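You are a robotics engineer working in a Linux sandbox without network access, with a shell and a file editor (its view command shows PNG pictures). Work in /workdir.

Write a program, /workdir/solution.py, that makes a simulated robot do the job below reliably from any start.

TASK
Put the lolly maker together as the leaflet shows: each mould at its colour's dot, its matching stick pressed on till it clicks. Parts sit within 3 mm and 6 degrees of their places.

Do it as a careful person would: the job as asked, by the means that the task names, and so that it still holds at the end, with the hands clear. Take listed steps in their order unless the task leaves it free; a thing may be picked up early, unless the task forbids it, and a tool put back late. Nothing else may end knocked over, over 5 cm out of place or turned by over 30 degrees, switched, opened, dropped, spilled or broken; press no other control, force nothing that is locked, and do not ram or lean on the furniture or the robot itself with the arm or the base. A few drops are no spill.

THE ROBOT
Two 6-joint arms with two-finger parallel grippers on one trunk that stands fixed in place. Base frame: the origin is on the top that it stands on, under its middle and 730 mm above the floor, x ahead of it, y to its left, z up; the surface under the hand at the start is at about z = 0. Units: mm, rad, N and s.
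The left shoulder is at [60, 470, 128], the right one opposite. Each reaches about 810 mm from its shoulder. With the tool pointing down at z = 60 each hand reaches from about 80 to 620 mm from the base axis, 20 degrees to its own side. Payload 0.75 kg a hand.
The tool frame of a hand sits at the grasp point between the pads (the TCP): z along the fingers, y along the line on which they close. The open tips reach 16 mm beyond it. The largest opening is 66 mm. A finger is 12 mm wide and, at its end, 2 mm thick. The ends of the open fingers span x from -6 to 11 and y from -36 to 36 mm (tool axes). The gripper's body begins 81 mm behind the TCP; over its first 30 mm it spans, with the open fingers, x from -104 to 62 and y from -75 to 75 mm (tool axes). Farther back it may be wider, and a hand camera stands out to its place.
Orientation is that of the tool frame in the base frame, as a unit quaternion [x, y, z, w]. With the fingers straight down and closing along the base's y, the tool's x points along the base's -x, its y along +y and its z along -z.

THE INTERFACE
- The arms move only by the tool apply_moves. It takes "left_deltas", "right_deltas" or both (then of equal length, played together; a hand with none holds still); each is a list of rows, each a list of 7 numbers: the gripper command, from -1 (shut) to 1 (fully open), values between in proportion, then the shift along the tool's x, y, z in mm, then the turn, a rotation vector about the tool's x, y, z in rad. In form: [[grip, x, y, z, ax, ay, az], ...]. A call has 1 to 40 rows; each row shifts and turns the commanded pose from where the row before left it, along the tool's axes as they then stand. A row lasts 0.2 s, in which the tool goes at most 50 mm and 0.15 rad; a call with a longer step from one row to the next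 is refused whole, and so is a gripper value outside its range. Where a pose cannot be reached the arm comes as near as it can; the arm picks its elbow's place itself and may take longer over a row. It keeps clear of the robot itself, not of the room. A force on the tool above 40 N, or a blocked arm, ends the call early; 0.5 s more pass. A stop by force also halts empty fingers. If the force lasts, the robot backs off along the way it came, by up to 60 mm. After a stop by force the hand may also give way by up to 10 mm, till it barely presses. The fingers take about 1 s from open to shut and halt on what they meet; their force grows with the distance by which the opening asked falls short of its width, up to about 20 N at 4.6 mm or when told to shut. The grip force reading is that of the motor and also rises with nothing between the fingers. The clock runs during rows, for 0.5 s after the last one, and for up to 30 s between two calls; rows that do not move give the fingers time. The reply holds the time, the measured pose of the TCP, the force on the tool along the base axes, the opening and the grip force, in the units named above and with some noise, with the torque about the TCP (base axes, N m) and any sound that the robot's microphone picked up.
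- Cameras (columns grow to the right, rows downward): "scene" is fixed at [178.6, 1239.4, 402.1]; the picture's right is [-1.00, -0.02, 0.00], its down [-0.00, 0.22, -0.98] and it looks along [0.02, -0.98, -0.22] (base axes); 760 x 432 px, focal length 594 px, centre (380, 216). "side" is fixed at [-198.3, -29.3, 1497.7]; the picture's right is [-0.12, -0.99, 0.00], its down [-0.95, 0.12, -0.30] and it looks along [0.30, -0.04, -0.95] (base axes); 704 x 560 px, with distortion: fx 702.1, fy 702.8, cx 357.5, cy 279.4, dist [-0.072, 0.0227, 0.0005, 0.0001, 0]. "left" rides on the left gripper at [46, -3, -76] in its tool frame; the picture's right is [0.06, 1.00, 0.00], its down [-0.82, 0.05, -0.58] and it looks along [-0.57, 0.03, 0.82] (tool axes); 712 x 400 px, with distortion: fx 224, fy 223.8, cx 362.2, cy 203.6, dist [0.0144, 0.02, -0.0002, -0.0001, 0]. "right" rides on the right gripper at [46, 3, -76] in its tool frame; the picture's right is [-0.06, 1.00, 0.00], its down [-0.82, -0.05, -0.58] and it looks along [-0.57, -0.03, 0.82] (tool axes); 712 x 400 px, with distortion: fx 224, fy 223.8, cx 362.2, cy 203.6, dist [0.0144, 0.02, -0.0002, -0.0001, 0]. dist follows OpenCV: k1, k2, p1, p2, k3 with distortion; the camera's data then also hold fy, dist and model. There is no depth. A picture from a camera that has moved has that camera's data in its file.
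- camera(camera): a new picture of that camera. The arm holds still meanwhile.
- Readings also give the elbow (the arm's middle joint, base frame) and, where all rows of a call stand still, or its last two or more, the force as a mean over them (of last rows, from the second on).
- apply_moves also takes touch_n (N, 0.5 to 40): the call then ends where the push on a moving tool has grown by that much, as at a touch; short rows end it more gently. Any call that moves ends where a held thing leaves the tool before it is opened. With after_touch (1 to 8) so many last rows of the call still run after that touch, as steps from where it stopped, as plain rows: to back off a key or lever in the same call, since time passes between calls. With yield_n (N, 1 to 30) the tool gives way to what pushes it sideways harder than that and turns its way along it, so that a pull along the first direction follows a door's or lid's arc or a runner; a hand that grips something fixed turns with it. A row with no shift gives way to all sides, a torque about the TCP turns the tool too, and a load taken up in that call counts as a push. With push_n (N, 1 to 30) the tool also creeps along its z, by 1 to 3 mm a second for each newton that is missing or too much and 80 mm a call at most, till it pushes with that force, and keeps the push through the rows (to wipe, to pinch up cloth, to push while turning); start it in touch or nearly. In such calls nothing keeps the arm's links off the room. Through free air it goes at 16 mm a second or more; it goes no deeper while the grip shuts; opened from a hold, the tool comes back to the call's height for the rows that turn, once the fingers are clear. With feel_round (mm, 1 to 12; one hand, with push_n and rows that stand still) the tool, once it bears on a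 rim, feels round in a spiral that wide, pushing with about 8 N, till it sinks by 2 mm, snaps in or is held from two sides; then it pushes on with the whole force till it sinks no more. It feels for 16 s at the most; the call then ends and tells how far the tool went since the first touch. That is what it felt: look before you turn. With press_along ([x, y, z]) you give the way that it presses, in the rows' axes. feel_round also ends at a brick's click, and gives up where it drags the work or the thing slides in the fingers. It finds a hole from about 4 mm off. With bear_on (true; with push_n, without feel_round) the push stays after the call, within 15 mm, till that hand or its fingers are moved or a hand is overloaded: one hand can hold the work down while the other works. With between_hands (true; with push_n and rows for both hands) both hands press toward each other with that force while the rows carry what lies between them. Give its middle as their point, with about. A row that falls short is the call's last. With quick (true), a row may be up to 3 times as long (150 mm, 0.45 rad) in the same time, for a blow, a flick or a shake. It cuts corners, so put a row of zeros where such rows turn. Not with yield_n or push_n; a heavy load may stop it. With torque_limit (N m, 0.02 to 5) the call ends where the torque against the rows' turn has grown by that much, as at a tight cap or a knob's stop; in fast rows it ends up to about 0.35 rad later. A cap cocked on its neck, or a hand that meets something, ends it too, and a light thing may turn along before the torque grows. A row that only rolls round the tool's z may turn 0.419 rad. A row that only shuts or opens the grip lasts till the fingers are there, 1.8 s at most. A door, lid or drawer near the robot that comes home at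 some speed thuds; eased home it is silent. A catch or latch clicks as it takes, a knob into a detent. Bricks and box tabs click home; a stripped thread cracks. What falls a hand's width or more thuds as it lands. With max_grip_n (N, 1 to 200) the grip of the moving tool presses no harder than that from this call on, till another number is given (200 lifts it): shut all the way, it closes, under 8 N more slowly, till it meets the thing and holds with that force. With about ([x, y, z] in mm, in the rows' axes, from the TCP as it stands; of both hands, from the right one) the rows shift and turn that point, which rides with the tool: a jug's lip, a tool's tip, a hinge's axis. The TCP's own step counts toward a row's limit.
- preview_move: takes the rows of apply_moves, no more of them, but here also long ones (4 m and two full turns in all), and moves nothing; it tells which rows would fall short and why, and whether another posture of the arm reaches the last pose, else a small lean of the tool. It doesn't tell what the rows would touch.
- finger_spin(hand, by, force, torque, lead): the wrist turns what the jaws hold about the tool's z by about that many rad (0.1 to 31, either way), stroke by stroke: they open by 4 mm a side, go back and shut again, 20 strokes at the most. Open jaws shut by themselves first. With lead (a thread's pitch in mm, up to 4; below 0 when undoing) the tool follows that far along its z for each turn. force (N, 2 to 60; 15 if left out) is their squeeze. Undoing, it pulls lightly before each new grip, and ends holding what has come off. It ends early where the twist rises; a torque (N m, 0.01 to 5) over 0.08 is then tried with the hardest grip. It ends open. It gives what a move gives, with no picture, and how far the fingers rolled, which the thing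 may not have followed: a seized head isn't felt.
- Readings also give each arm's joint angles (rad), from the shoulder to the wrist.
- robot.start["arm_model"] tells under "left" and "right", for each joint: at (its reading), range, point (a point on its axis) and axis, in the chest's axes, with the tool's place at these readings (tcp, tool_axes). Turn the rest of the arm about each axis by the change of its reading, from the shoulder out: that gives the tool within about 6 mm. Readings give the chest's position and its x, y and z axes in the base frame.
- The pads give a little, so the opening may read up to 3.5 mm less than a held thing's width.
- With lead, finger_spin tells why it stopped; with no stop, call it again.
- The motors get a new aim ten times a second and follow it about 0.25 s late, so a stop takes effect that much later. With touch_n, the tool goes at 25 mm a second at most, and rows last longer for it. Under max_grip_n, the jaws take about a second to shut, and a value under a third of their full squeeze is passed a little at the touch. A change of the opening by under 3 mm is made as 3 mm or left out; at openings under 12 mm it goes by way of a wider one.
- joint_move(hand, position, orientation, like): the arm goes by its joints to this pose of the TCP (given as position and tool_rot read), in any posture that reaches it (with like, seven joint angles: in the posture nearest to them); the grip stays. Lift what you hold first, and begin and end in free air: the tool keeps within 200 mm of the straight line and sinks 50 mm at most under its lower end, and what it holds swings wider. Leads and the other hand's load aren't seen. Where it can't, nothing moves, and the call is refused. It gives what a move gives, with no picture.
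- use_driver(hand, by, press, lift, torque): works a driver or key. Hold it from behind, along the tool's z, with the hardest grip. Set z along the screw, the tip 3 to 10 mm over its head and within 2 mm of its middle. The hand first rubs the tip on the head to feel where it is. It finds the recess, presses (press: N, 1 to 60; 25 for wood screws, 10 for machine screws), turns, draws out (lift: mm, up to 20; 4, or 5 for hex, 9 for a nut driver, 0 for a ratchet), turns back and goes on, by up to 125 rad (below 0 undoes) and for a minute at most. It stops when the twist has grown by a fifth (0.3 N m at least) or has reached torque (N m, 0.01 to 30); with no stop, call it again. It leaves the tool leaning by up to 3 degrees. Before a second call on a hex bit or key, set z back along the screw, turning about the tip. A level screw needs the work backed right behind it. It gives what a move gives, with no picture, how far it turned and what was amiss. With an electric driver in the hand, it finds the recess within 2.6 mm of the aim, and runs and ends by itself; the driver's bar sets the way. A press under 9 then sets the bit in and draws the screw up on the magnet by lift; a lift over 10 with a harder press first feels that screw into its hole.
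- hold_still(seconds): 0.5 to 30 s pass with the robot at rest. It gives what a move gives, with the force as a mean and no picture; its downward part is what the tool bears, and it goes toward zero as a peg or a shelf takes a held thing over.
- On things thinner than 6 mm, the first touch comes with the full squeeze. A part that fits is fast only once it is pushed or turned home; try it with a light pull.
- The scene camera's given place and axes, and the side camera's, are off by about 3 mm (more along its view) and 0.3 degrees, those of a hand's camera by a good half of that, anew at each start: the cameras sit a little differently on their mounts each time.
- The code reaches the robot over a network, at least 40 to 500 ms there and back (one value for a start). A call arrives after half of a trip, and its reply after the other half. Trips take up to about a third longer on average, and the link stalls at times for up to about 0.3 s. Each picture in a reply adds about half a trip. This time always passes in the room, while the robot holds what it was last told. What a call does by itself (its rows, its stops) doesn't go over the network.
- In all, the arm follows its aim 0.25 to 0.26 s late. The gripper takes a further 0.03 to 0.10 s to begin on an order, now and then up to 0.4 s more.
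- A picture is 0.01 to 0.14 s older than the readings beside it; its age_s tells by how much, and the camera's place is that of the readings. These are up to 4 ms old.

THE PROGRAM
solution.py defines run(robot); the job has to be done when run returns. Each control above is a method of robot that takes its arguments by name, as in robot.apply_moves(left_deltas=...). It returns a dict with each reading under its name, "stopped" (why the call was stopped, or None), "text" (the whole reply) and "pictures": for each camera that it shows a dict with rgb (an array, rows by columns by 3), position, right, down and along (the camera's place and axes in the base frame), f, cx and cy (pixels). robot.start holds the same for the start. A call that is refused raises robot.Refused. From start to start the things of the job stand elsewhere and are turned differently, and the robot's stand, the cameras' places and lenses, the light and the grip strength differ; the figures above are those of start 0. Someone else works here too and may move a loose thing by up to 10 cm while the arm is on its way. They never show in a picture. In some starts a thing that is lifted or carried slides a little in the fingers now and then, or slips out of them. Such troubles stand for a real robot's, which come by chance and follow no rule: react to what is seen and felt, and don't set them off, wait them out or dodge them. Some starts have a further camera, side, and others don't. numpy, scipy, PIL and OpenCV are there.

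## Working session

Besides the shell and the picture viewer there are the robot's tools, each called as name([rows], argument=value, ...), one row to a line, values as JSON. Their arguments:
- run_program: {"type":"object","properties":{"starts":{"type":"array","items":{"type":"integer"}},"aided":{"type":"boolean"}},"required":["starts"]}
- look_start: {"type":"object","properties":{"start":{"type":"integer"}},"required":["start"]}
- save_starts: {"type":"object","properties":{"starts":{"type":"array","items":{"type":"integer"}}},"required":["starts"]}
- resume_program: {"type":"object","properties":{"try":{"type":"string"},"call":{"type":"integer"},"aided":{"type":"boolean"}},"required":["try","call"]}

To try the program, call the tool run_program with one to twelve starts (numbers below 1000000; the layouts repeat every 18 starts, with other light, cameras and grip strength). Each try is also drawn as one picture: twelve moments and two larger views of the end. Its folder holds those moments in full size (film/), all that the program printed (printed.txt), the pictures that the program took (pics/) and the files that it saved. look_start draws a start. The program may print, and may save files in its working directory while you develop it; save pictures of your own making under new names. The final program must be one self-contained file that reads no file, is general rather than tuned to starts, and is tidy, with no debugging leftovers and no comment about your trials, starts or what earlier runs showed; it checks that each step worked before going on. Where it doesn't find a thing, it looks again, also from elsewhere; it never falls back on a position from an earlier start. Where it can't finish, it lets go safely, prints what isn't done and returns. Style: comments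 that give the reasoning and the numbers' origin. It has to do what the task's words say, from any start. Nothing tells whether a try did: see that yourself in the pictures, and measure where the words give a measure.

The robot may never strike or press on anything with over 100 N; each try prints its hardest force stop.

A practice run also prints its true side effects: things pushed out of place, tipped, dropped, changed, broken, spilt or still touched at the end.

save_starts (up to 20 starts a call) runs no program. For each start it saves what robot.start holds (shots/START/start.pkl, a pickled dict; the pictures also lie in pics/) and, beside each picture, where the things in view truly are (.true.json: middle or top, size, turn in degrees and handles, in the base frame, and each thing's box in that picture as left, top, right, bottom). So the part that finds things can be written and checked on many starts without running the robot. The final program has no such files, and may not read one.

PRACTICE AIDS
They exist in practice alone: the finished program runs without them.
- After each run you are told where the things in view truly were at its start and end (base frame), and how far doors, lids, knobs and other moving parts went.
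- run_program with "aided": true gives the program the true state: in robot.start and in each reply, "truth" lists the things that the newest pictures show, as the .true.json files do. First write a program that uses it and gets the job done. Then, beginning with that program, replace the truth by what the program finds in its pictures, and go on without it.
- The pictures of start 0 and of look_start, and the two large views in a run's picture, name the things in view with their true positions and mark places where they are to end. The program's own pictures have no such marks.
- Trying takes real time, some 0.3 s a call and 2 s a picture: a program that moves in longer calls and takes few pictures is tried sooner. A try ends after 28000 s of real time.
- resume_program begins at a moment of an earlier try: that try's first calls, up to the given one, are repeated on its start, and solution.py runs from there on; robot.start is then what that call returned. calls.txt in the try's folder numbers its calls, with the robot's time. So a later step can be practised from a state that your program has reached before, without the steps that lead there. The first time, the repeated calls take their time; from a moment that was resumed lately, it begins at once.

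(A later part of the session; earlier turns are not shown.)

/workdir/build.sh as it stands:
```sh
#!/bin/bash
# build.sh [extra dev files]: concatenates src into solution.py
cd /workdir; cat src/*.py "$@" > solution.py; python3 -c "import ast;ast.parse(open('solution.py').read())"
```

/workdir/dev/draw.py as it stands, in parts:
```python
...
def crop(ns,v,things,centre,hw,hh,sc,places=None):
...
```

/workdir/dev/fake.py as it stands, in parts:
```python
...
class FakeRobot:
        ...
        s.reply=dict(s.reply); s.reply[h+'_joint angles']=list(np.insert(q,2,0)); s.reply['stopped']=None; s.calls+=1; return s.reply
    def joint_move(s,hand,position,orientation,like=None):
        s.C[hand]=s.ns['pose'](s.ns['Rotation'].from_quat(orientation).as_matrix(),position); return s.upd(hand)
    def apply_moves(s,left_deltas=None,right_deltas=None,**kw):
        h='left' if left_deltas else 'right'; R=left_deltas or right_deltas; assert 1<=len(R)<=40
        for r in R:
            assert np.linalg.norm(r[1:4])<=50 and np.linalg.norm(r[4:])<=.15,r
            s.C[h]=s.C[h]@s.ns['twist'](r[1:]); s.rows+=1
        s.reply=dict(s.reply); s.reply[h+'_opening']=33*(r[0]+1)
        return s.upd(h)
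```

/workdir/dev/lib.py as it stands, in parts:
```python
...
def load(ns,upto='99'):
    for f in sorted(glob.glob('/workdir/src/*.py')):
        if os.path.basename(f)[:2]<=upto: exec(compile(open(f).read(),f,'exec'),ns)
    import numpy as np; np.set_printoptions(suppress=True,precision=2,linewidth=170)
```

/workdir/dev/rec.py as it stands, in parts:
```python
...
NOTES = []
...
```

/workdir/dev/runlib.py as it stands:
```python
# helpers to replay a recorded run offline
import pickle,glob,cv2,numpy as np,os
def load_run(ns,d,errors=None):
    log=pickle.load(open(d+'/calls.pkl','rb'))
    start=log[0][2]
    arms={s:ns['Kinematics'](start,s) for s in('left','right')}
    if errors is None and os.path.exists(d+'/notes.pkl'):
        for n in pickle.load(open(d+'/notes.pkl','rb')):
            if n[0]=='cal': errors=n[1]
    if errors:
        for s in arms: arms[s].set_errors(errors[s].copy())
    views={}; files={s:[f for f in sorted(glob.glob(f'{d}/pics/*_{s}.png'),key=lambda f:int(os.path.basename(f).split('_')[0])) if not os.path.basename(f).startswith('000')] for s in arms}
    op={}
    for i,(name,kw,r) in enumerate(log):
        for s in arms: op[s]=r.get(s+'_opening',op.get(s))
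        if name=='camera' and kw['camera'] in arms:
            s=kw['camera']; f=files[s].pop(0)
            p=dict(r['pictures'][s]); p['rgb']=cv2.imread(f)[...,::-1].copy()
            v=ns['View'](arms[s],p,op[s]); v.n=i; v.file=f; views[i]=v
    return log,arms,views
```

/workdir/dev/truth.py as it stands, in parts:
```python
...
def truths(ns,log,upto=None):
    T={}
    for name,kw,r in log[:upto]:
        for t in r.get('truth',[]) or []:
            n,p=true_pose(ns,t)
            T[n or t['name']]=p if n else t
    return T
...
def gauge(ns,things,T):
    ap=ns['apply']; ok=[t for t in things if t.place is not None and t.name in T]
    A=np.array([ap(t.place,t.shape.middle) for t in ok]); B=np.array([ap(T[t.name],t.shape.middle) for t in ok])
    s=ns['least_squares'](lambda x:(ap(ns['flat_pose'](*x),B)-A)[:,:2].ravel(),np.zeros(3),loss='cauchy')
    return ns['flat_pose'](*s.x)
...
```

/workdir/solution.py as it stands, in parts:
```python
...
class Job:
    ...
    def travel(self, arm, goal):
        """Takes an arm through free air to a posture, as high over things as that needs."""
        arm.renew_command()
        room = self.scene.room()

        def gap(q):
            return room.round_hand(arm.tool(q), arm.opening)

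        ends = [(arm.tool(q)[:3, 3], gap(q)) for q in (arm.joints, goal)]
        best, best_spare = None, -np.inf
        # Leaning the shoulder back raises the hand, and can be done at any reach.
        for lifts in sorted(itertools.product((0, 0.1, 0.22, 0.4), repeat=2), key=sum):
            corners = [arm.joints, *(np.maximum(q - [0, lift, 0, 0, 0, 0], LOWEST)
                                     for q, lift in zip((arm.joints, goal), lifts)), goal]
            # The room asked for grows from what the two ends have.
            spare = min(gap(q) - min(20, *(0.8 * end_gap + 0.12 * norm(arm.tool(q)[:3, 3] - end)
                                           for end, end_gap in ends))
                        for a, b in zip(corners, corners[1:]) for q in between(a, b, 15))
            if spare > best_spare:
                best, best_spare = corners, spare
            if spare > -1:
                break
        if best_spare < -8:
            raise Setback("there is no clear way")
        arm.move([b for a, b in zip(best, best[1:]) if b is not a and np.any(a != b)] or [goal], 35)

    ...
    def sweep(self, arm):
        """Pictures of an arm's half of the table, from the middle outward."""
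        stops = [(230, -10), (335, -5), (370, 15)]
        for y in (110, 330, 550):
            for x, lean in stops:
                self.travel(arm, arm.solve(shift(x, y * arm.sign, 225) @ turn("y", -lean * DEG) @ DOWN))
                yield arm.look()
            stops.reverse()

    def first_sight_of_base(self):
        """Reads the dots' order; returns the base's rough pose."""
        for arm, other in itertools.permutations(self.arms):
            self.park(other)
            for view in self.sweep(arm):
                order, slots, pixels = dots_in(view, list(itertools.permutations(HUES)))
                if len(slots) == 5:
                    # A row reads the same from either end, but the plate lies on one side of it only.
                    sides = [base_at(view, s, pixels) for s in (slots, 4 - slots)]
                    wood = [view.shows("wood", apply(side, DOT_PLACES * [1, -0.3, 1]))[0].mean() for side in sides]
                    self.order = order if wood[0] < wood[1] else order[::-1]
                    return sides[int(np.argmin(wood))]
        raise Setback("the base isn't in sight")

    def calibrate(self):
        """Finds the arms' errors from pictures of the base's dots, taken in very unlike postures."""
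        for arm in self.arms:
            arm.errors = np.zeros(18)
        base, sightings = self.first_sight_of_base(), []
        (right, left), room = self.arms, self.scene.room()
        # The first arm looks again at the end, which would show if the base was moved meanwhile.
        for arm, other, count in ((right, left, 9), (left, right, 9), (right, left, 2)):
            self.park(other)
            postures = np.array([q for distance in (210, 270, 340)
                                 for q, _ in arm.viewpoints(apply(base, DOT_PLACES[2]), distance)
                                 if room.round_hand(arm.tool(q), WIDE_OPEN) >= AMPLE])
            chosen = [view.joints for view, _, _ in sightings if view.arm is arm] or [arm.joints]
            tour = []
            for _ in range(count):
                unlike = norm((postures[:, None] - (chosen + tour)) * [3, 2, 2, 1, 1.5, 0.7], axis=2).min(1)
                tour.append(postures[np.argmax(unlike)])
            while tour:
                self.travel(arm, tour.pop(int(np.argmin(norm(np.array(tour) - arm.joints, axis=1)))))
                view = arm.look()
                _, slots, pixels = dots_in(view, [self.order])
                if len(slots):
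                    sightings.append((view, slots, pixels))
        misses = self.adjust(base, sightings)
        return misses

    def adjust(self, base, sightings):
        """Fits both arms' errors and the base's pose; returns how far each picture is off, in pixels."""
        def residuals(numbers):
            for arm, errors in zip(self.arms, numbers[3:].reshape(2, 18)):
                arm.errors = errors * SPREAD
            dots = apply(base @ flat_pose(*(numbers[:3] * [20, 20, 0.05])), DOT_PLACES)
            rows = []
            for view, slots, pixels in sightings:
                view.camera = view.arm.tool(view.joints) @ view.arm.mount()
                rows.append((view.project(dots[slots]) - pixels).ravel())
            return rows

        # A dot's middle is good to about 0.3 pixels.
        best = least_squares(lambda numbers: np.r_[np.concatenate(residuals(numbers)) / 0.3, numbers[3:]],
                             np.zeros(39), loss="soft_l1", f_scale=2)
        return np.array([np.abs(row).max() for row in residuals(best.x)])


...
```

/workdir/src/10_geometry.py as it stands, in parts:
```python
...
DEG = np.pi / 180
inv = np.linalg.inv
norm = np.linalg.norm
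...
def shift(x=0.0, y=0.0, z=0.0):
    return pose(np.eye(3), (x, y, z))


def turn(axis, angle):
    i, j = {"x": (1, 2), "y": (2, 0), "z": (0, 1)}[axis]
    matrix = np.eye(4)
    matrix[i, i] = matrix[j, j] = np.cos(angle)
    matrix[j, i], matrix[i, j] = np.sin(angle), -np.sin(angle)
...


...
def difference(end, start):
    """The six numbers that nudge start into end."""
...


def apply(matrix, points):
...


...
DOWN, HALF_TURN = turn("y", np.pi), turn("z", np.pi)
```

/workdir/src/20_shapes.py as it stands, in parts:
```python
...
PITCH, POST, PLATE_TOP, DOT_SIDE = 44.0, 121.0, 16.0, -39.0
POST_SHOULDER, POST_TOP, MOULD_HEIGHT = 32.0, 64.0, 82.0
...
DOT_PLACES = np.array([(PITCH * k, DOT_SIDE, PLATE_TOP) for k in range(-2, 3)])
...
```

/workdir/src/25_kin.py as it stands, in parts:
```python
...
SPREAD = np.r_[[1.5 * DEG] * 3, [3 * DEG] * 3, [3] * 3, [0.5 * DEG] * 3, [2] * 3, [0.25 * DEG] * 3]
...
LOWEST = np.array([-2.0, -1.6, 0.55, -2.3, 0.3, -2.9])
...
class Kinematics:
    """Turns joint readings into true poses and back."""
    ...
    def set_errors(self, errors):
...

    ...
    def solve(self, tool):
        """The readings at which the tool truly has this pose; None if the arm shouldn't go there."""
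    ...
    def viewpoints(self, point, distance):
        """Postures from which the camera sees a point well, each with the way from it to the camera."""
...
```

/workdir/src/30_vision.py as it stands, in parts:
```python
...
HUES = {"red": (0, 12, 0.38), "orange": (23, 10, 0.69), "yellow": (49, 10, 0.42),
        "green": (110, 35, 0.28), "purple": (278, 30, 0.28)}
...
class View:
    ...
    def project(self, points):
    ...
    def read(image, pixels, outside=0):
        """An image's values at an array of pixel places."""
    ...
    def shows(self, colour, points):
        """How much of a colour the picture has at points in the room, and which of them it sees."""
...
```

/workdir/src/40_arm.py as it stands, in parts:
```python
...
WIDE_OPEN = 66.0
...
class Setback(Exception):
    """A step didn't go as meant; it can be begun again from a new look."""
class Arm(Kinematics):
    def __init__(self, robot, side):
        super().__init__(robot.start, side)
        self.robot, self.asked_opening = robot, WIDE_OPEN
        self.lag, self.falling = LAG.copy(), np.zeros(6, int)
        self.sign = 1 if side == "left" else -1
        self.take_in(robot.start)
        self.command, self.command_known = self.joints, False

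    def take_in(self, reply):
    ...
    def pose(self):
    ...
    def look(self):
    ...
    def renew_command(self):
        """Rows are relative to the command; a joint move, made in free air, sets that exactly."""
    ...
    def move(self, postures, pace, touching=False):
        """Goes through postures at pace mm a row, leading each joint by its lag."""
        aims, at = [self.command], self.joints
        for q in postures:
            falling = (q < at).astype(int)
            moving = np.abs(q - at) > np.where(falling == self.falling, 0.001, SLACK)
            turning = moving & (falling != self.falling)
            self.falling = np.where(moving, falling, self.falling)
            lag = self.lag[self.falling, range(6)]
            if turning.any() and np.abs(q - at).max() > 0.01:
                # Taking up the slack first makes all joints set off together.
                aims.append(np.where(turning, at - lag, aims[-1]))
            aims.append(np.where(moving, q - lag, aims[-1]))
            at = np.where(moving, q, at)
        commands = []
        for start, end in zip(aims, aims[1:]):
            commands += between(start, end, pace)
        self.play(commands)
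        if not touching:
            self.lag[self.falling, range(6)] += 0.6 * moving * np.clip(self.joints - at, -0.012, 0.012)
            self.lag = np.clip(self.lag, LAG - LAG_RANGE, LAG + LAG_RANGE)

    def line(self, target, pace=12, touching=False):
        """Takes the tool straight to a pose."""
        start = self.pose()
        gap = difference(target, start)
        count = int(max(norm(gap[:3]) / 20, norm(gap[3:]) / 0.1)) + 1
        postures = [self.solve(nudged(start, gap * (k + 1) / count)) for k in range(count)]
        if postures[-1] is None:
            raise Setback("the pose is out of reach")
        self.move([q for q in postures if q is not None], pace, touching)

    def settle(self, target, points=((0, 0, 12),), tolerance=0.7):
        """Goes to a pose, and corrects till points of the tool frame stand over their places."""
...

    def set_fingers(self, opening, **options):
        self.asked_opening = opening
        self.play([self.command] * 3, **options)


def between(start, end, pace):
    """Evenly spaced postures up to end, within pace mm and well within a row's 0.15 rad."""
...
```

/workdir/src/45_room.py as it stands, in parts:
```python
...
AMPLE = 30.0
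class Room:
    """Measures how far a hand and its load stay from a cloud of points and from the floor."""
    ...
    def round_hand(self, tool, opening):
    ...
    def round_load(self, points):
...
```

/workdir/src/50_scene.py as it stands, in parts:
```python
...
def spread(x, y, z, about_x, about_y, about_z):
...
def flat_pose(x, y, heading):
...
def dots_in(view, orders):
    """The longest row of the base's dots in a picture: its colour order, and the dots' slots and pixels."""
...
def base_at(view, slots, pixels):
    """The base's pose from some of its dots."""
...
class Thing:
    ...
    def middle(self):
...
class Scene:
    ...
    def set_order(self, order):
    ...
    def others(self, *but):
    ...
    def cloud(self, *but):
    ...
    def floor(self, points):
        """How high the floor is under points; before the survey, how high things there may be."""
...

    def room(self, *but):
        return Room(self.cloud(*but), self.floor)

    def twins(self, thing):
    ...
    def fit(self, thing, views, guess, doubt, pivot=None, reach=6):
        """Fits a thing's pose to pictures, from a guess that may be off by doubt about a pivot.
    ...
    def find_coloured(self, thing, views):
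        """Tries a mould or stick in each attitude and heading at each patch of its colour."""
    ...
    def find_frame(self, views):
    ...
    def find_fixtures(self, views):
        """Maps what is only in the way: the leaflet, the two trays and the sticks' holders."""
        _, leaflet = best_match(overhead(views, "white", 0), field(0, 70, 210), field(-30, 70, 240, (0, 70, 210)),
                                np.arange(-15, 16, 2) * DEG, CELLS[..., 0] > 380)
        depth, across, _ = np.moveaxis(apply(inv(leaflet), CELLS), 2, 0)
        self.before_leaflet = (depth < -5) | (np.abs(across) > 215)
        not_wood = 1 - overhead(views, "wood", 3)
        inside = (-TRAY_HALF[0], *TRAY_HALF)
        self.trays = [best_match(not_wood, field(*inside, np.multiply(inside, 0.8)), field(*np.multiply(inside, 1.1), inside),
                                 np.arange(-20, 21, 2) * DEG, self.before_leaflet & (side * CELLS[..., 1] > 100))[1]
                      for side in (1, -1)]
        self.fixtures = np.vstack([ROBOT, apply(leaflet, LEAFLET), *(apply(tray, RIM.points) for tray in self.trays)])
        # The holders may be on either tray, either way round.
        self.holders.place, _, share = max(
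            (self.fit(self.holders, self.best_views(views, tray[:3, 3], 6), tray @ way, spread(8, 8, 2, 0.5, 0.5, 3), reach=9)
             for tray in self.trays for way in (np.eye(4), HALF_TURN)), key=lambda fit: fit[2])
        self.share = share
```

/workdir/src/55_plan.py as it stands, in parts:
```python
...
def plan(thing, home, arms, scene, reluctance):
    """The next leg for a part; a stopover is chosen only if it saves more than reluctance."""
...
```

```bash
cd /workdir && python3 - <<'EOF'
s=open('src/40_arm.py').read()
s=s.replace("""        if not touching:
            self.lag""","""        # What stops the tool short by contact says nothing about the joints' friction.
        if not touching or norm((self.pose() - self.tool(postures[-1]))[:3, 3]) < 2.5:
            self.lag""")
s=s.replace("""        self.sign = 1 if side == "left" else -1
""","""        self.sign = 1 if side == "left" else -1
        # The part in the fingers, and its pose in the tool frame.
        self.load, self.held = None, None
""")
s=s.replace("""    def set_fingers(self""","""    def feel(self, target, way, distance, step=7):
        \"\"\"Comes to a pose along a direction, in short steps; tells whether nothing held the tool up.\"\"\"
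        for left in np.linspace(distance, 0, int(distance / step) + 2)[1:]:
            aim = shift(*-left * way) @ target
            self.line(aim, touching=True)
            # Friction makes up to 2.5 mm; the joints give 4 mm under some 10 N.
            if (aim - self.pose())[:3, 3] @ way > 4:
                return False
        return True

    def set_fingers(self""")
open('src/40_arm.py','w').write(s)
s=open('src/50_scene.py').read()
s=s.replace("        self.share = share\n","")
s=s.replace("""    def room(self, *but):
        return Room(self.cloud(*but), self.floor)
""","""    def room(self, thing=None):
        \"\"\"The room without one thing. If that lies on the floor, it tells the floor's height there.\"\"\"
        raised = 0
        if thing is not None and thing.place is not None:
            points = thing.points()
            raised = np.min(points[:, 2] - self.floor(points))
        return Room(self.cloud(thing), lambda points: self.floor(points) + raised * (abs(raised) < 3))
""")
open('src/50_scene.py','w').write(s)
EOF
cat > src/60_job.py <<'EOF'

# ------------------------------------------------------------------------------------------------
# The job.
# ------------------------------------------------------------------------------------------------

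UP = np.array([0.0, 0.0, 1.0])


class Job:
    def __init__(self, robot):
        self.arms = [Arm(robot, "right"), Arm(robot, "left")]
        self.scene = Scene()
        self.done = []

    # ---- Getting about ----

    def travel(self, arm, goal):
        """Takes an arm and its load through free air to a posture, as high over things as that needs."""
        if goal is None:
            raise Setback("the pose is out of reach")
        arm.renew_command()
        room = self.scene.room(arm.load)

        def gap(q):
            tool = arm.tool(q)
            gap = room.round_hand(tool, arm.opening)
            if arm.load:
                points = apply(tool @ arm.held, arm.load.shape.points[::7])
                gap = min(gap, room.round_load(points), np.min(points[:, 2] - room.floor(points)))
            return gap

        ends = [(arm.tool(q)[:3, 3], gap(q)) for q in (arm.joints, goal)]
        best, best_spare = None, -np.inf
        # Leaning the shoulder back raises the hand, and can be done at any reach.
        for lifts in sorted(itertools.product((0, 0.1, 0.22, 0.4), repeat=2), key=sum):
            corners = [arm.joints, *(np.maximum(q - [0, lift, 0, 0, 0, 0], LOWEST)
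                                     for q, lift in zip((arm.joints, goal), lifts)), goal]
            # The room asked for grows from what the two ends have.
            spare = min(gap(q) - min(25, *(0.8 * end_gap + 0.12 * norm(arm.tool(q)[:3, 3] - end)
                                           for end, end_gap in ends))
                        for a, b in zip(corners, corners[1:]) for q in between(a, b, 15))
            if spare > best_spare:
                best, best_spare = corners, spare
            if spare > -1:
                break
        if best_spare < -8:
            raise Setback("there is no clear way")
        arm.move([b for a, b in zip(best, best[1:]) if np.any(a != b)] or [goal], 35)

    def park(self, arm):
        parked = arm.solve(shift(300, 480 * arm.sign, 260) @ DOWN)
        if np.abs(parked - arm.joints).max() > 0.1:
            self.travel(arm, parked)

    def make_way_for(self, arm):
        self.park(self.arms[1 - self.arms.index(arm)])

    @staticmethod
    def highest(arm, tool, most):
        """How far, up to most, the arm can raise the tool from a pose."""
        return next((rise for rise in np.arange(most, 0, -5) if arm.solve(shift(z=rise) @ tool) is not None), 0)

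    # ---- Calibrating ----

    def sweep(self, arm):
        """Pictures of an arm's half of the table, from the middle outward."""
        self.make_way_for(arm)
        stops = [(195, -25), (245, -8), (335, -5), (370, 15)]
        for y in (90, 300, 510):
            for x, lean in stops:
                self.travel(arm, arm.solve(shift(x, y * arm.sign, 225) @ turn("y", -lean * DEG) @ DOWN))
                yield arm.look()
            stops.reverse()

    def first_sight_of_base(self):
        """Reads the dots' order; returns the base's rough pose."""
        for arm in self.arms:
            for view in self.sweep(arm):
                order, slots, pixels = dots_in(view, list(itertools.permutations(HUES)))
                if len(slots) == 5:
                    # A row reads the same from either end, but the plate lies on one side of it only.
                    sides = [base_at(view, s, pixels) for s in (slots, 4 - slots)]
                    white = [view.shows("white", apply(side, DOT_PLACES + [0, 25, 0])) for side in sides]
                    if all(seen.sum() > 1 for _, seen in white):
                        side = int(np.argmax([np.median(values[seen]) for values, seen in white]))
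                        self.scene.set_order(order[::-1] if side else order)
                        return sides[side]
        raise Setback("the base isn't in sight")

    def calibrate(self):
        """Finds the arms' errors from pictures of the base's dots, taken in very unlike postures."""
        for arm in self.arms:
            arm.set_errors(np.zeros(18))
        base, sightings = self.first_sight_of_base(), []
        (right, left), room = self.arms, self.scene.room()
        # The first arm looks again at the end, which would show if the base was moved meanwhile.
        for arm, count in ((right, 9), (left, 9), (right, 2)):
            self.make_way_for(arm)
            postures = np.array([q for distance in (210, 270, 340)
                                 for q, _ in arm.viewpoints(apply(base, DOT_PLACES[2]), distance)
                                 if room.round_hand(arm.tool(q), WIDE_OPEN) >= AMPLE])
            chosen = [view.joints for view, _, _ in sightings if view.arm is arm] or [arm.joints]
            tour = []
            for _ in range(count):
                unlike = norm((postures[:, None] - (chosen + tour)) * [3, 2, 2, 1, 1.5, 0.7], axis=2).min(1)
                tour.append(postures[np.argmax(unlike)])
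            while tour:
                self.travel(arm, tour.pop(int(np.argmin(norm(np.array(tour) - arm.joints, axis=1)))))
                view = arm.look()
                _, slots, pixels = dots_in(view, [self.scene.order])
                if len(slots):
                    sightings.append((view, slots, pixels))
        misses = self.adjust(base, sightings)
        return misses

    def adjust(self, base, sightings):
        """Fits both arms' errors and the base's pose; returns how far each picture is off, in pixels."""
        def residuals(numbers):
            for arm, errors in zip(self.arms, numbers[3:].reshape(2, 18)):
                arm.set_errors(errors * SPREAD)
            self.scene.base.place = base @ flat_pose(*(numbers[:3] * [20, 20, 0.05]))
            dots, rows = apply(self.scene.base.place, DOT_PLACES), []
            for view, slots, pixels in sightings:
                view.camera = view.arm.tool(view.joints) @ view.arm.mount
                rows.append((view.project(dots[slots]) - pixels).ravel())
            return rows

        # A dot's middle is good to about 0.3 pixels.
        best = least_squares(lambda numbers: np.r_[np.concatenate(residuals(numbers)) / 0.3, numbers[3:]],
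                             np.zeros(39), loss="soft_l1", f_scale=2)
        return np.array([np.abs(row).max() for row in residuals(best.x)])

    # ---- Looking ----

    def survey(self):
        scene = self.scene
        views = [view for arm in self.arms for view in self.sweep(arm)]
        scene.find_fixtures(views)
        scene.frame.place = scene.find_frame(views)
        for thing in scene.moulds + scene.sticks:
            thing.place = scene.find_coloured(thing, views)

    def measure(self, thing, view, doubt, reach=8):
        """Corrects a thing's pose by a picture, which has to show it about there."""
        place, in_sight, share = self.scene.fit(thing, [view], thing.place, doubt, reach=reach)
        if in_sight > 15:
            if share < 0.5:
                raise Setback(f"the {thing.name} isn't where it was expected")
            thing.place = place

    def measure_load(self, arm, view):
        """Corrects the pose of the part in the fingers. The pads leave it free along x and z and about y."""
        place, in_sight, share = self.scene.fit(arm.load, [view], view.tool @ arm.held, spread(2, 0.7, 2, 1.5, 4, 3),
                                                pivot=view.tool, reach=8)
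        if share > 0.5:
            arm.held = inv(view.tool) @ place

    def measure_base(self, view):
        """Corrects the base's pose by its dots; what is on it goes along."""
        base = self.scene.base
        place, in_sight, share = self.scene.fit(base, [view], base.place, spread(3, 3, 1, 0.1, 0.1, 2),
                                                pivot=shift(*apply(base.place, DOT_PLACES[2])))
        if in_sight > 15 and share > 0.6:
            for thing in self.done:
                thing.place = place @ inv(base.place) @ thing.place
            base.place = place

    def home(self, thing):
        base = self.scene.base.place
        if thing.kind == "frame":
            return base @ shift(z=POST_SHOULDER)
        along = PITCH * (self.scene.order.index(thing.colour) - 2)
        return base @ shift(along, 0, PLATE_TOP + MOULD_HEIGHT * (thing.kind == "stick"))

    # ---- Handling ----

    def take(self, arm, thing, grasp):
        self.make_way_for(arm)
        arm.asked_opening = grasp.opening
        self.travel(arm, arm.solve(thing.place @ grasp.pose @ shift(z=-STANDOFF)))
        self.measure(thing, arm.look(), spread(3, 3, 2, 3, 3, 4))
        arm.settle(thing.place @ grasp.pose @ shift(z=-28), tolerance=1.5)
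        self.measure(thing, arm.look(), spread(1.5, 1.5, 1, 2, 2, 2), reach=5)
        tool = thing.place @ grasp.pose
        if not arm.feel(tool, tool[:3, 2], 28):
            raise Setback(f"something holds up the fingers on their way to the {thing.name}")
        arm.set_fingers(0)
        if not -5 < arm.opening - grasp.width < 3:
            raise Setback(f"the fingers didn't close on the {thing.name} as meant")
        arm.load, arm.held = thing, inv(arm.pose()) @ thing.place
        # The pads have brought it to their middle.
        arm.held = shift(y=-apply(arm.held, grasp.pose[:3, 3])[1]) @ arm.held

    def carry(self, arm, leg):
        """Brings the part in the fingers to its goal."""
        thing = arm.load
        relative = inv(self.home(thing)) @ leg.goal

        def tool(rise=0):
            return shift(z=rise) @ (self.home(thing) @ relative if leg.final else leg.goal) @ inv(arm.held)

        def check():
            view = arm.look()
            self.measure_load(arm, view)
            if leg.final:
                self.measure_base(view)

        way_in = WAY_IN[thing.kind] - leg.grasp.drop if leg.final else 12
        if norm((thing.place - leg.goal)[:3, 3]) < 20:
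            way_in = 2
        else:
            arm.line(shift(z=self.highest(arm, arm.pose(), 80)) @ arm.pose(), 10, touching=True)
            self.measure_load(arm, arm.look())
            self.travel(arm, arm.solve(tool(self.highest(arm, tool(), way_in + 50))))
            check()
        arm.settle(tool(way_in + 6), tolerance=1.5)
        check()
        arm.settle(tool(way_in + 4))
        if not arm.feel(tool(-1), -UP, way_in + 5):
            raise Setback(f"the {thing.name} didn't go down to its place")
        if thing.kind == "stick" and leg.final and not leg.grasp.drop:
            self.press(arm, tool())

    def press(self, arm, tool):
        for depth in np.arange(2, 22, 1.5):
            arm.line(shift(z=-depth) @ tool, touching=True)
            LOG("press", depth, (arm.pose() - tool)[:3, 3], arm.force, arm.reply.get("sound"))
            if "click" in arm.reply["text"] or arm.force[2] > 32:
                break
        arm.line(tool, touching=True)

    def release(self, arm, grasp):
        thing, arm.load = arm.load, None
        thing.place = arm.pose() @ arm.held
        arm.set_fingers(grasp.opening)
        arm.line(arm.pose() @ shift(z=-STANDOFF), touching=True)

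    def advance(self, thing, tries):
        """Does one leg with a part."""
        leg = plan(thing, self.home(thing), self.arms, self.scene, 4 + 6 * tries)
        LOG("leg", thing.name, leg)
        self.take(leg.arm, thing, leg.grasp)
        self.carry(leg.arm, leg)
        self.release(leg.arm, leg.grasp)
        if leg.final and leg.grasp.drop:
            thing.place = shift(z=2 - leg.grasp.drop) @ thing.place
        view = leg.arm.look()
        if leg.final and thing.kind == "frame":
            self.measure_base(view)
            thing.place = self.home(thing)
        else:
            self.measure(thing, view, spread(3, 3, 3, 5, 5, 6))
        if leg.final and not leg.grasp.drop:
            self.done.append(thing)

EOF
cat > dev/e6.py <<'EOF'
def run(robot):
    job=Job(robot); globals()['JOB']=job
    m=job.calibrate(); print('cal',len(m),np.round(m.max(),2))
    NOTES.append(('cal',{a.side:a.errors.copy() for a in job.arms},len(robot.log)))
    job.survey(); sc=job.scene
    NOTES.append(('survey',{t.name:t.place for t in sc.others()},len(robot.log)))
    for thing in [sc.frame]+sc.moulds+sc.sticks:
        for k in range(5):
            if thing not in job.done: job.advance(thing,k)
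    for a in job.arms: job.park(a)
    print('finished')
EOF
cat >> dev/rec.py <<'EOF'
def LOG(kind,*what):
    if kind=='leg':
        name,leg=what; g=leg.grasp; t=np.degrees(np.arccos(-g.pose[2,2]))
        what=(name,f"{leg.arm.side[0].upper()}{'b' if g.pose[2,3]<-10 else ''}{'x' if abs(g.pose[0,1])>.5 else 'y'}{t:.0f}",round(float(leg.cost),1),leg.final,leg.goal,g.pose)
    NOTES.append((kind,what,len(REC.log)))
_fit=Scene.fit
def _logged_fit(self,thing,views,guess,*a,**k):
    r=_fit(self,thing,views,guess,*a,**k)
    if len(views)==1: NOTES.append(('fit',(thing.name,guess,*r,views[0].n),len(REC.log)))
    return r
Scene.fit=_logged_fit
_look=Arm.look
def _logged_look(self):
    v=_look(self); v.n=len(REC.log)-1; return v
Arm.look=_logged_look
EOF
./build.sh dev/e6.py dev/rec.py && python3 - <<'EOF'
import sys,pickle; sys.path.insert(0,'/workdir/dev'); import lib; lib.load(globals())
start=pickle.load(open('/workdir/shots/0/start.pkl','rb'))
for s,sg in(('left',1),('right',-1)):
    a=Kinematics(start,s)
    print([a.solve(shift(x, y * sg, 225) @ turn("y", -lean * DEG) @ DOWN) is not None for y in (90,300,510) for x,lean in [(195, -25), (245, -8), (335, -5), (370, 15)]])
print(a.solve(shift(195,-510, 225) @ turn("y", 25 * DEG) @ DOWN),a.solve(shift(195,-90, 225) @ turn("y", 25 * DEG) @ DOWN))
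log=pickle.load(open('/workdir/runs/008_start0/calls.pkl','rb')); print([k for k in log[2][2]]); print(log[2][2]['text'][-300:])
EOF
```

```text
[True, True, True, True, True, True, True, True, True, True, True, True]
[True, True, True, True, True, True, True, True, True, True, True, True]
[-0.18 -0.45  2.08 -0.08  1.94 -0.19] [1.05 0.28 1.28 0.39 1.8  1.1 ]
['stopped', 'text', 'time', 'left_position', 'left_tool_rot', 'left_ft_force', 'left_wrist_torque', 'left_opening', 'left_grasp_force', 'left_joint angles', 'left_elbow', 'right_position', 'right_tool_rot', 'right_ft_force', 'right_wrist_torque', 'right_opening', 'right_grasp_force', 'right_joint angles', 'right_elbow', "left joints allow a turn about the tool's z of", 'chest position', 'chest axes', 'truth', 'pictures']
opening: 66.0
right_grasp_force: 0.1
right_joint angles: [0.894, 0.248, 0.0, 1.18, 0.0, 1.724, 0.892]
right_elbow: [141.9, -368.0, 404.0]
left joints allow a turn about the tool's z of: [2.967, -2.967]
chest position: [-0.2, 0.1, 127.9]
chest axes: [[1.0, 0.0, 0.0], [0.0, 1.0, 0.0], [0.0, 0.0, 1.0]]
```

run_program(starts=[0,3], aided=true)

```text
start 0: the program ran to its end; ended at 302 s after 184 calls; force stops 0; side effects: lolly mould red is still touched; picture: runs/009_start0/film.png
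truly, at the start (base frame, mm): lolly maker base middle [280.0, -100.0, 32.0], turned -90.0 degrees; lolly frame middle [408.0, 254.0, 21.0], turned -89.0 degrees; red lolly mould middle [318.0, 241.0, 46.0], turned -90.0 degrees; orange lolly mould middle [224.0, 384.0, 46.0], turned -171.0 degrees; yellow lolly mould middle [243.0, 122.0, 46.0], turned 89.0 degrees; green lolly mould middle [302.0, 307.0, 46.0], turned -89.0 degrees; purple lolly mould middle [215.0, 261.0, 46.0], turned 34.0 degrees; red lolly stick middle [203.0, -434.0, 25.0], turned 104.0 degrees; orange lolly stick middle [247.0, -600.0, 20.0], turned -134.0 degrees; yellow lolly stick middle [403.0, -400.0, 25.0], turned -121.0 degrees; green lolly stick middle [212.0, -344.0, 25.0], turned 99.0 degrees; purple lolly stick middle [360.0, -477.0, 68.0], turned -89.0 degrees; lolly maker parts tray middle [328.0, 252.0, 5.0], turned -89.0 degrees; lolly maker leaflet middle [608.0, -100.0, 133.0], turned -91.0 degrees; lolly maker fittings tray middle [315.0, -427.0, 36.0], turned -89.0 degrees
truly, at the end (base frame, mm): lolly maker base middle [280.0, -100.0, 32.0], turned -90.0 degrees; lolly frame middle [280.0, -101.0, 52.0], turned 90.0 degrees; red lolly mould middle [280.0, -12.0, 88.0], turned 91.0 degrees; orange lolly mould middle [224.0, 384.0, 46.0], turned -171.0 degrees; yellow lolly mould middle [243.0, 122.0, 46.0], turned 89.0 degrees; green lolly mould middle [302.0, 307.0, 46.0], turned -89.0 degrees; purple lolly mould middle [215.0, 261.0, 46.0], turned 34.0 degrees; red lolly stick middle [203.0, -434.0, 25.0], turned 104.0 degrees; orange lolly stick middle [247.0, -600.0, 20.0], turned -134.0 degrees; yellow lolly stick middle [403.0, -400.0, 25.0], turned -121.0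 degrees; green lolly stick middle [212.0, -344.0, 25.0], turned 99.0 degrees; purple lolly stick middle [360.0, -477.0, 68.0], turned -89.0 degrees; lolly maker fittings tray middle [315.0, -427.0, 36.0], turned -89.0 degrees; lolly maker parts tray middle [328.0, 252.0, 5.0], turned -89.0 degrees; lolly maker leaflet middle [608.0, -100.0, 133.0], turned -91.0 degrees
cal 18 0.45
Traceback (most recent call last):
  File "solution.py", line 1296, in run
    _real_run(r)
    ~~~~~~~~~^^^
  File "solution.py", line 1267, in run
    if thing not in job.done: job.advance(thing,k)
                              ~~~~~~~~~~~^^^^^^^^^
  File "solution.py", line 1246, in advance
    self.carry(leg.arm, leg)
    ~~~~~~~~~~^^^^^^^^^^^^^^
  File "solution.py", line 1223, in carry
    raise Setback(f"the {thing.name} didn't go down to its place")
<run_path>.Setback: the red mould didn't go down to its place

calls 185 cpu 17

start 3: the program ran to its end; ended at 203 s after 126 calls; force stops 0; side effects: lolly frame is still touched; picture: runs/009_start3/film.png
truly, at the start (base frame, mm): lolly maker base middle [280.0, 0.0, 32.0], turned -90.0 degrees; lolly frame middle [398.0, 407.0, 19.0], turned 89.0 degrees; red lolly mould middle [327.0, 274.0, 46.0], turned -165.0 degrees; orange lolly mould middle [146.0, 305.0, 41.0], turned 18.0 degrees; yellow lolly mould middle [242.0, 232.0, 46.0], turned -136.0 degrees; green lolly mould middle [327.0, 355.0, 46.0], turned 60.0 degrees; purple lolly mould middle [263.0, 328.0, 46.0], turned 100.0 degrees; red lolly stick middle [163.0, -349.0, 20.0], turned -101.0 degrees; orange lolly stick middle [238.0, -482.0, 25.0], turned 116.0 degrees; yellow lolly stick middle [354.0, -281.0, 25.0], turned -128.0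 degrees; green lolly stick middle [207.0, -227.0, 26.0], turned 150.0 degrees; purple lolly stick middle [332.0, -462.0, 25.0], turned -62.0 degrees; lolly maker parts tray middle [330.0, 315.0, 5.0], turned -90.0 degrees; lolly maker leaflet middle [598.0, 19.0, 133.0], turned -88.0 degrees; lolly maker fittings tray middle [325.0, -361.0, 36.0], turned -92.0 degrees
truly, at the end (base frame, mm): lolly maker base middle [280.0, 0.0, 32.0], turned -90.0 degrees; lolly frame middle [282.0, 1.0, 78.0], turned -90.0 degrees; red lolly mould middle [327.0, 274.0, 46.0], turned -165.0 degrees; orange lolly mould middle [146.0, 305.0, 41.0], turned 18.0 degrees; yellow lolly mould middle [242.0, 232.0, 46.0], turned -136.0 degrees; green lolly mould middle [327.0, 355.0, 46.0], turned 60.0 degrees; purple lolly mould middle [263.0, 328.0, 46.0], turned 100.0 degrees; red lolly stick middle [163.0, -349.0, 20.0], turned -101.0 degrees; orange lolly stick middle [238.0, -482.0, 25.0], turned 116.0 degrees; yellow lolly stick middle [354.0, -281.0, 25.0], turned -128.0 degrees; green lolly stick middle [207.0, -227.0, 26.0], turned 150.0 degrees; purple lolly stick middle [332.0, -462.0, 25.0], turned -62.0 degrees; lolly maker fittings tray middle [325.0, -361.0, 36.0], turned -92.0 degrees; lolly maker leaflet middle [598.0, 19.0, 133.0], turned -88.0 degrees; lolly maker parts tray middle [330.0, 315.0, 5.0], turned -90.0 degrees
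cal 17 0.81
Traceback (most recent call last):
  File "solution.py", line 1296, in run
    _real_run(r)
    ~~~~~~~~~^^^
  File "solution.py", line 1267, in run
    if thing not in job.done: job.advance(thing,k)
                              ~~~~~~~~~~~^^^^^^^^^
  File "solution.py", line 1246, in advance
    self.carry(leg.arm, leg)
    ~~~~~~~~~~^^^^^^^^^^^^^^
  File "solution.py", line 1223, in carry
    raise Setback(f"the {thing.name} didn't go down to its place")
<run_path>.Setback: the frame didn't go down to its place

calls 127 cpu 14
```

```bash
cd /workdir && cat > dev/ins.py <<'EOF'
# ins.py run first last [draw]: log of fits/legs between call indices; overlays into v/t.png
import sys; sys.path.insert(0,'dev'); import lib,runlib,truth,draw,pickle; lib.load(globals(),'55')
d=sys.argv[1]; lo,hi=int(sys.argv[2]),int(sys.argv[3]); mode=sys.argv[4] if len(sys.argv)>4 else ''
log,arms,views=runlib.load_run(globals(),d,only=range(lo,hi+1))
notes=pickle.load(open(d+'/notes.pkl','rb'))
sc=Scene(); sc.set_order(tuple(HUES)); TH={t.name:t for t in [sc.base,sc.frame,sc.holders]+sc.moulds+sc.sticks}
sv=[n for n in notes if n[0]=='survey'][0]
for k,p in sv[1].items(): TH[k].place=p
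G=truth.gauge(globals(),list(TH.values()),truth.truths(globals(),log,sv[2]))
np.set_printoptions(precision=1); tiles=[]; ev=[]
for kind,w,i in notes:
    if not lo<=i<=hi+1: continue
    if kind=='fit':
        name,guess,place,n,share,vn=w; th=TH[name]; m=th.shape.middle
        T=truth.truths(globals(),log[vn:vn+1]); dd=difference(place,guess)
        ev.append((vn,f"fit {name} n{n} sh{share:.2f} moved {norm(apply(place,m)-apply(guess,m)):.1f}/{norm(dd[3:])/DEG:.1f} z{place[2,3]:.1f} "+(truth.err(globals(),th,place,G@T[name]) if name in T else '')))
        if 'd' in mode and vn in views:
            t=draw.crop(globals(),views[vn],[th],apply(place,m),*((356,130,1.0) if th.kind in('frame','base') and 'w' in mode else (178,130,1.2) if 'w' not in mode else (356,130,1.0)),places=[place])
            cv2.putText(t,f'{vn} {name}',(5,15),0,.5,(255,255,0),1); tiles.append(t)
    elif kind=='leg': ev.append((i-.5,'LEG %s %s %s %s'%w[:4]))
    elif kind not in('cal','survey'): ev.append((i-.5,kind+' '+' '.join(str(x) for x in w)))
if 'm' in mode:
    for i in range(lo,min(hi+1,len(log))):
        name,kw,r=log[i]
        if name in('apply_moves','joint_move'):
            s=kw.get('hand') or ('left' if 'left_deltas' in kw else 'right')
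            if 'refused' in r: ev.append((i,str(r))); continue
            q=np.delete(r[s+'_joint angles'],2)*([-1,1,1,-1,1,-1] if s=='left' else 1)
            ev.append((i,f"  {s[0]} rows{len(kw.get(s+'_deltas',[]))} {arms[s].tool(q)[:3,3]} F{np.array(r[s+'_ft_force']).round()} o{r[s+'_opening']} g{r[s+'_grasp_force']} {r['stopped'] or ''} {[v for k,v in r.items() if 'sound' in k or 'hear' in k] or ''}"))
for i,t in sorted(ev,key=lambda e:e[0]): print(int(i+.5),t)
if tiles:
    c=2 if 'w' in mode else 3
    while len(tiles)%c: tiles.append(0*tiles[0])
    cv2.imwrite('v/t.png',np.vstack([np.hstack(tiles[i:i+c]) for i in range(0,len(tiles),c)])[...,::-1])
EOF
python3 - <<'EOF'
s=open('dev/runlib.py').read()
s=s.replace("errors=None):","errors=None,only=None):").replace("            p=dict(r['pictures']","            if only is not None and i not in only: continue\n            p=dict(r['pictures']")
open('dev/runlib.py','w').write(s)
EOF
python3 dev/ins.py runs/009_start0 100 190 dw; python3 dev/ins.py runs/009_start0 143 160 m | grep -v fit
```

```text
100 fit frame n738 sh0.96 moved 0.6/0.2 z5.1 0.2,0.2,0.1 ax0.2 ro0.4
104 fit frame n793 sh0.90 moved 0.6/0.3 z5.2 0.8,0.1,0.2 ax0.5 ro0.6
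112 fit frame n638 sh0.74 moved 0.2/0.4 z79.9 -0.2,0.3,-0.1 ax0.6 ro0.6
114 fit frame n652 sh0.82 moved 0.0/0.4 z54.9 0.1,0.3,-2.1 ax0.7 ro0.6
123 fit frame n649 sh0.82 moved 0.0/0.1 z19.5 -0.2,0.1,-2.5 ax1.7 ro0.3
133 fit frame n692 sh0.98 moved 1.2/0.2 z-1.8 0.1,-0.9,-1.8 ax0.2 ro0.6
134 LEG frame Rx0 1.0 True
136 fit frame n679 sh0.99 moved 0.9/0.4 z-1.5 -0.2,-0.0,-1.5 ax0.1 ro0.5
138 fit frame n787 sh0.95 moved 0.3/0.4 z-1.4 -0.1,-0.3,-1.4 ax0.3 ro0.6
146 fit frame n731 sh0.78 moved 0.8/0.6 z70.9 -0.2,0.9,-2.1 ax3.0 ro1.7
148 fit frame n710 sh0.33 moved 0.1/1.1 z107.8 0.6,1.0,-1.2 ax0.7 ro0.6
148 fit base n75 sh0.57 moved 0.8/0.1 z0.2 0.2,0.6,0.2 ax0.0 ro0.0
150 fit frame n708 sh0.35 moved 0.1/1.0 z69.0 -0.2,0.7,-2.0 ax1.1 ro0.4
150 fit base n53 sh0.43 moved 1.0/0.0 z0.1 0.1,1.0,0.1 ax0.0 ro0.0
161 fit base n7 sh1.00 moved 0.6/0.1 z-0.0 -0.2,0.7,-0.0 ax0.0 ro0.0
162 LEG red mould Lx0 2.6 True
164 fit red mould n69 sh1.00 moved 1.2/1.1 z5.9 0.1,-1.0,0.9 ax1.0 ro0.9
166 fit red mould n93 sh0.98 moved 0.9/0.3 z5.4 -0.1,-0.3,0.4 ax0.9 ro0.9
174 fit red mould n73 sh1.00 moved 0.6/1.3 z92.1 -1.5,-0.6,1.1 ax3.7 ro2.3
176 fit red mould n73 sh0.92 moved 0.3/0.4 z110.6 -1.2,0.2,-0.4 ax1.2 ro0.6
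176 fit base n102 sh1.00 moved 0.5/0.1 z-0.0 -0.0,0.0,-0.0 ax0.0 ro0.0
179 fit red mould n73 sh0.96 moved 0.5/0.6 z68.6 -0.7,-0.2,-0.4 ax0.6 ro1.1
179 fit base n116 sh1.00 moved 0.5/0.1 z0.3 -0.4,-0.2,0.3 ax0.0 ro0.1
143   r rows2 [124.3 -59.7  34. ] F[0. 3. 6.] o66.0 g0.0  
144   r rows3 [124.3 -59.5  33.2] F[-2. -2.  5.] o58.1 g20.2  
145   r rows12 [125.5 -61.  106. ] F[ -1.   1. -10.] o58.1 g20.0  
147   r rows32 [ 275.1 -102.9  142.8] F[-1. -2. -8.] o58.1 g19.8  
149   r rows7 [ 276.3 -100.6  104.1] F[2. 2. 5.] o58.1 g19.9  
151   r rows1 [ 275.5 -100.5  101.5] F[ 1. -1.  4.] o58.1 g19.8  
152   r rows1 [ 276.1 -100.1  103.2] F[ -8. -14.  -4.] o58.1 g20.1  
153   r rows2 [ 276.7 -100.9   97.8] F[1. 2. 4.] o58.1 g19.8  
154   r rows2 [ 277.2 -100.1   94.6] F[ 1.  5. 10.] o58.1 g20.1  
155   r rows2 [276.9 -99.5  86.3] F[2. 2. 6.] o58.1 g19.7  
156   r rows2 [ 277.  -100.4   77.3] F[2. 4. 6.] o58.1 g19.5  
157   r rows2 [ 277.2 -100.    72.9] F[3. 3. 6.] o58.1 g19.9  
158   r rows1 [277.4 -99.7  69.4] F[-1. -2.  7.] o58.1 g20.6  
159   r rows3 [277.4 -99.7  69.4] F[1. 1. 1.] o66.0 g0.1  
160   r rows10 [ 276.2 -100.5  138.7] F[-1.  0. -8.] o66.0 g0.1  
```

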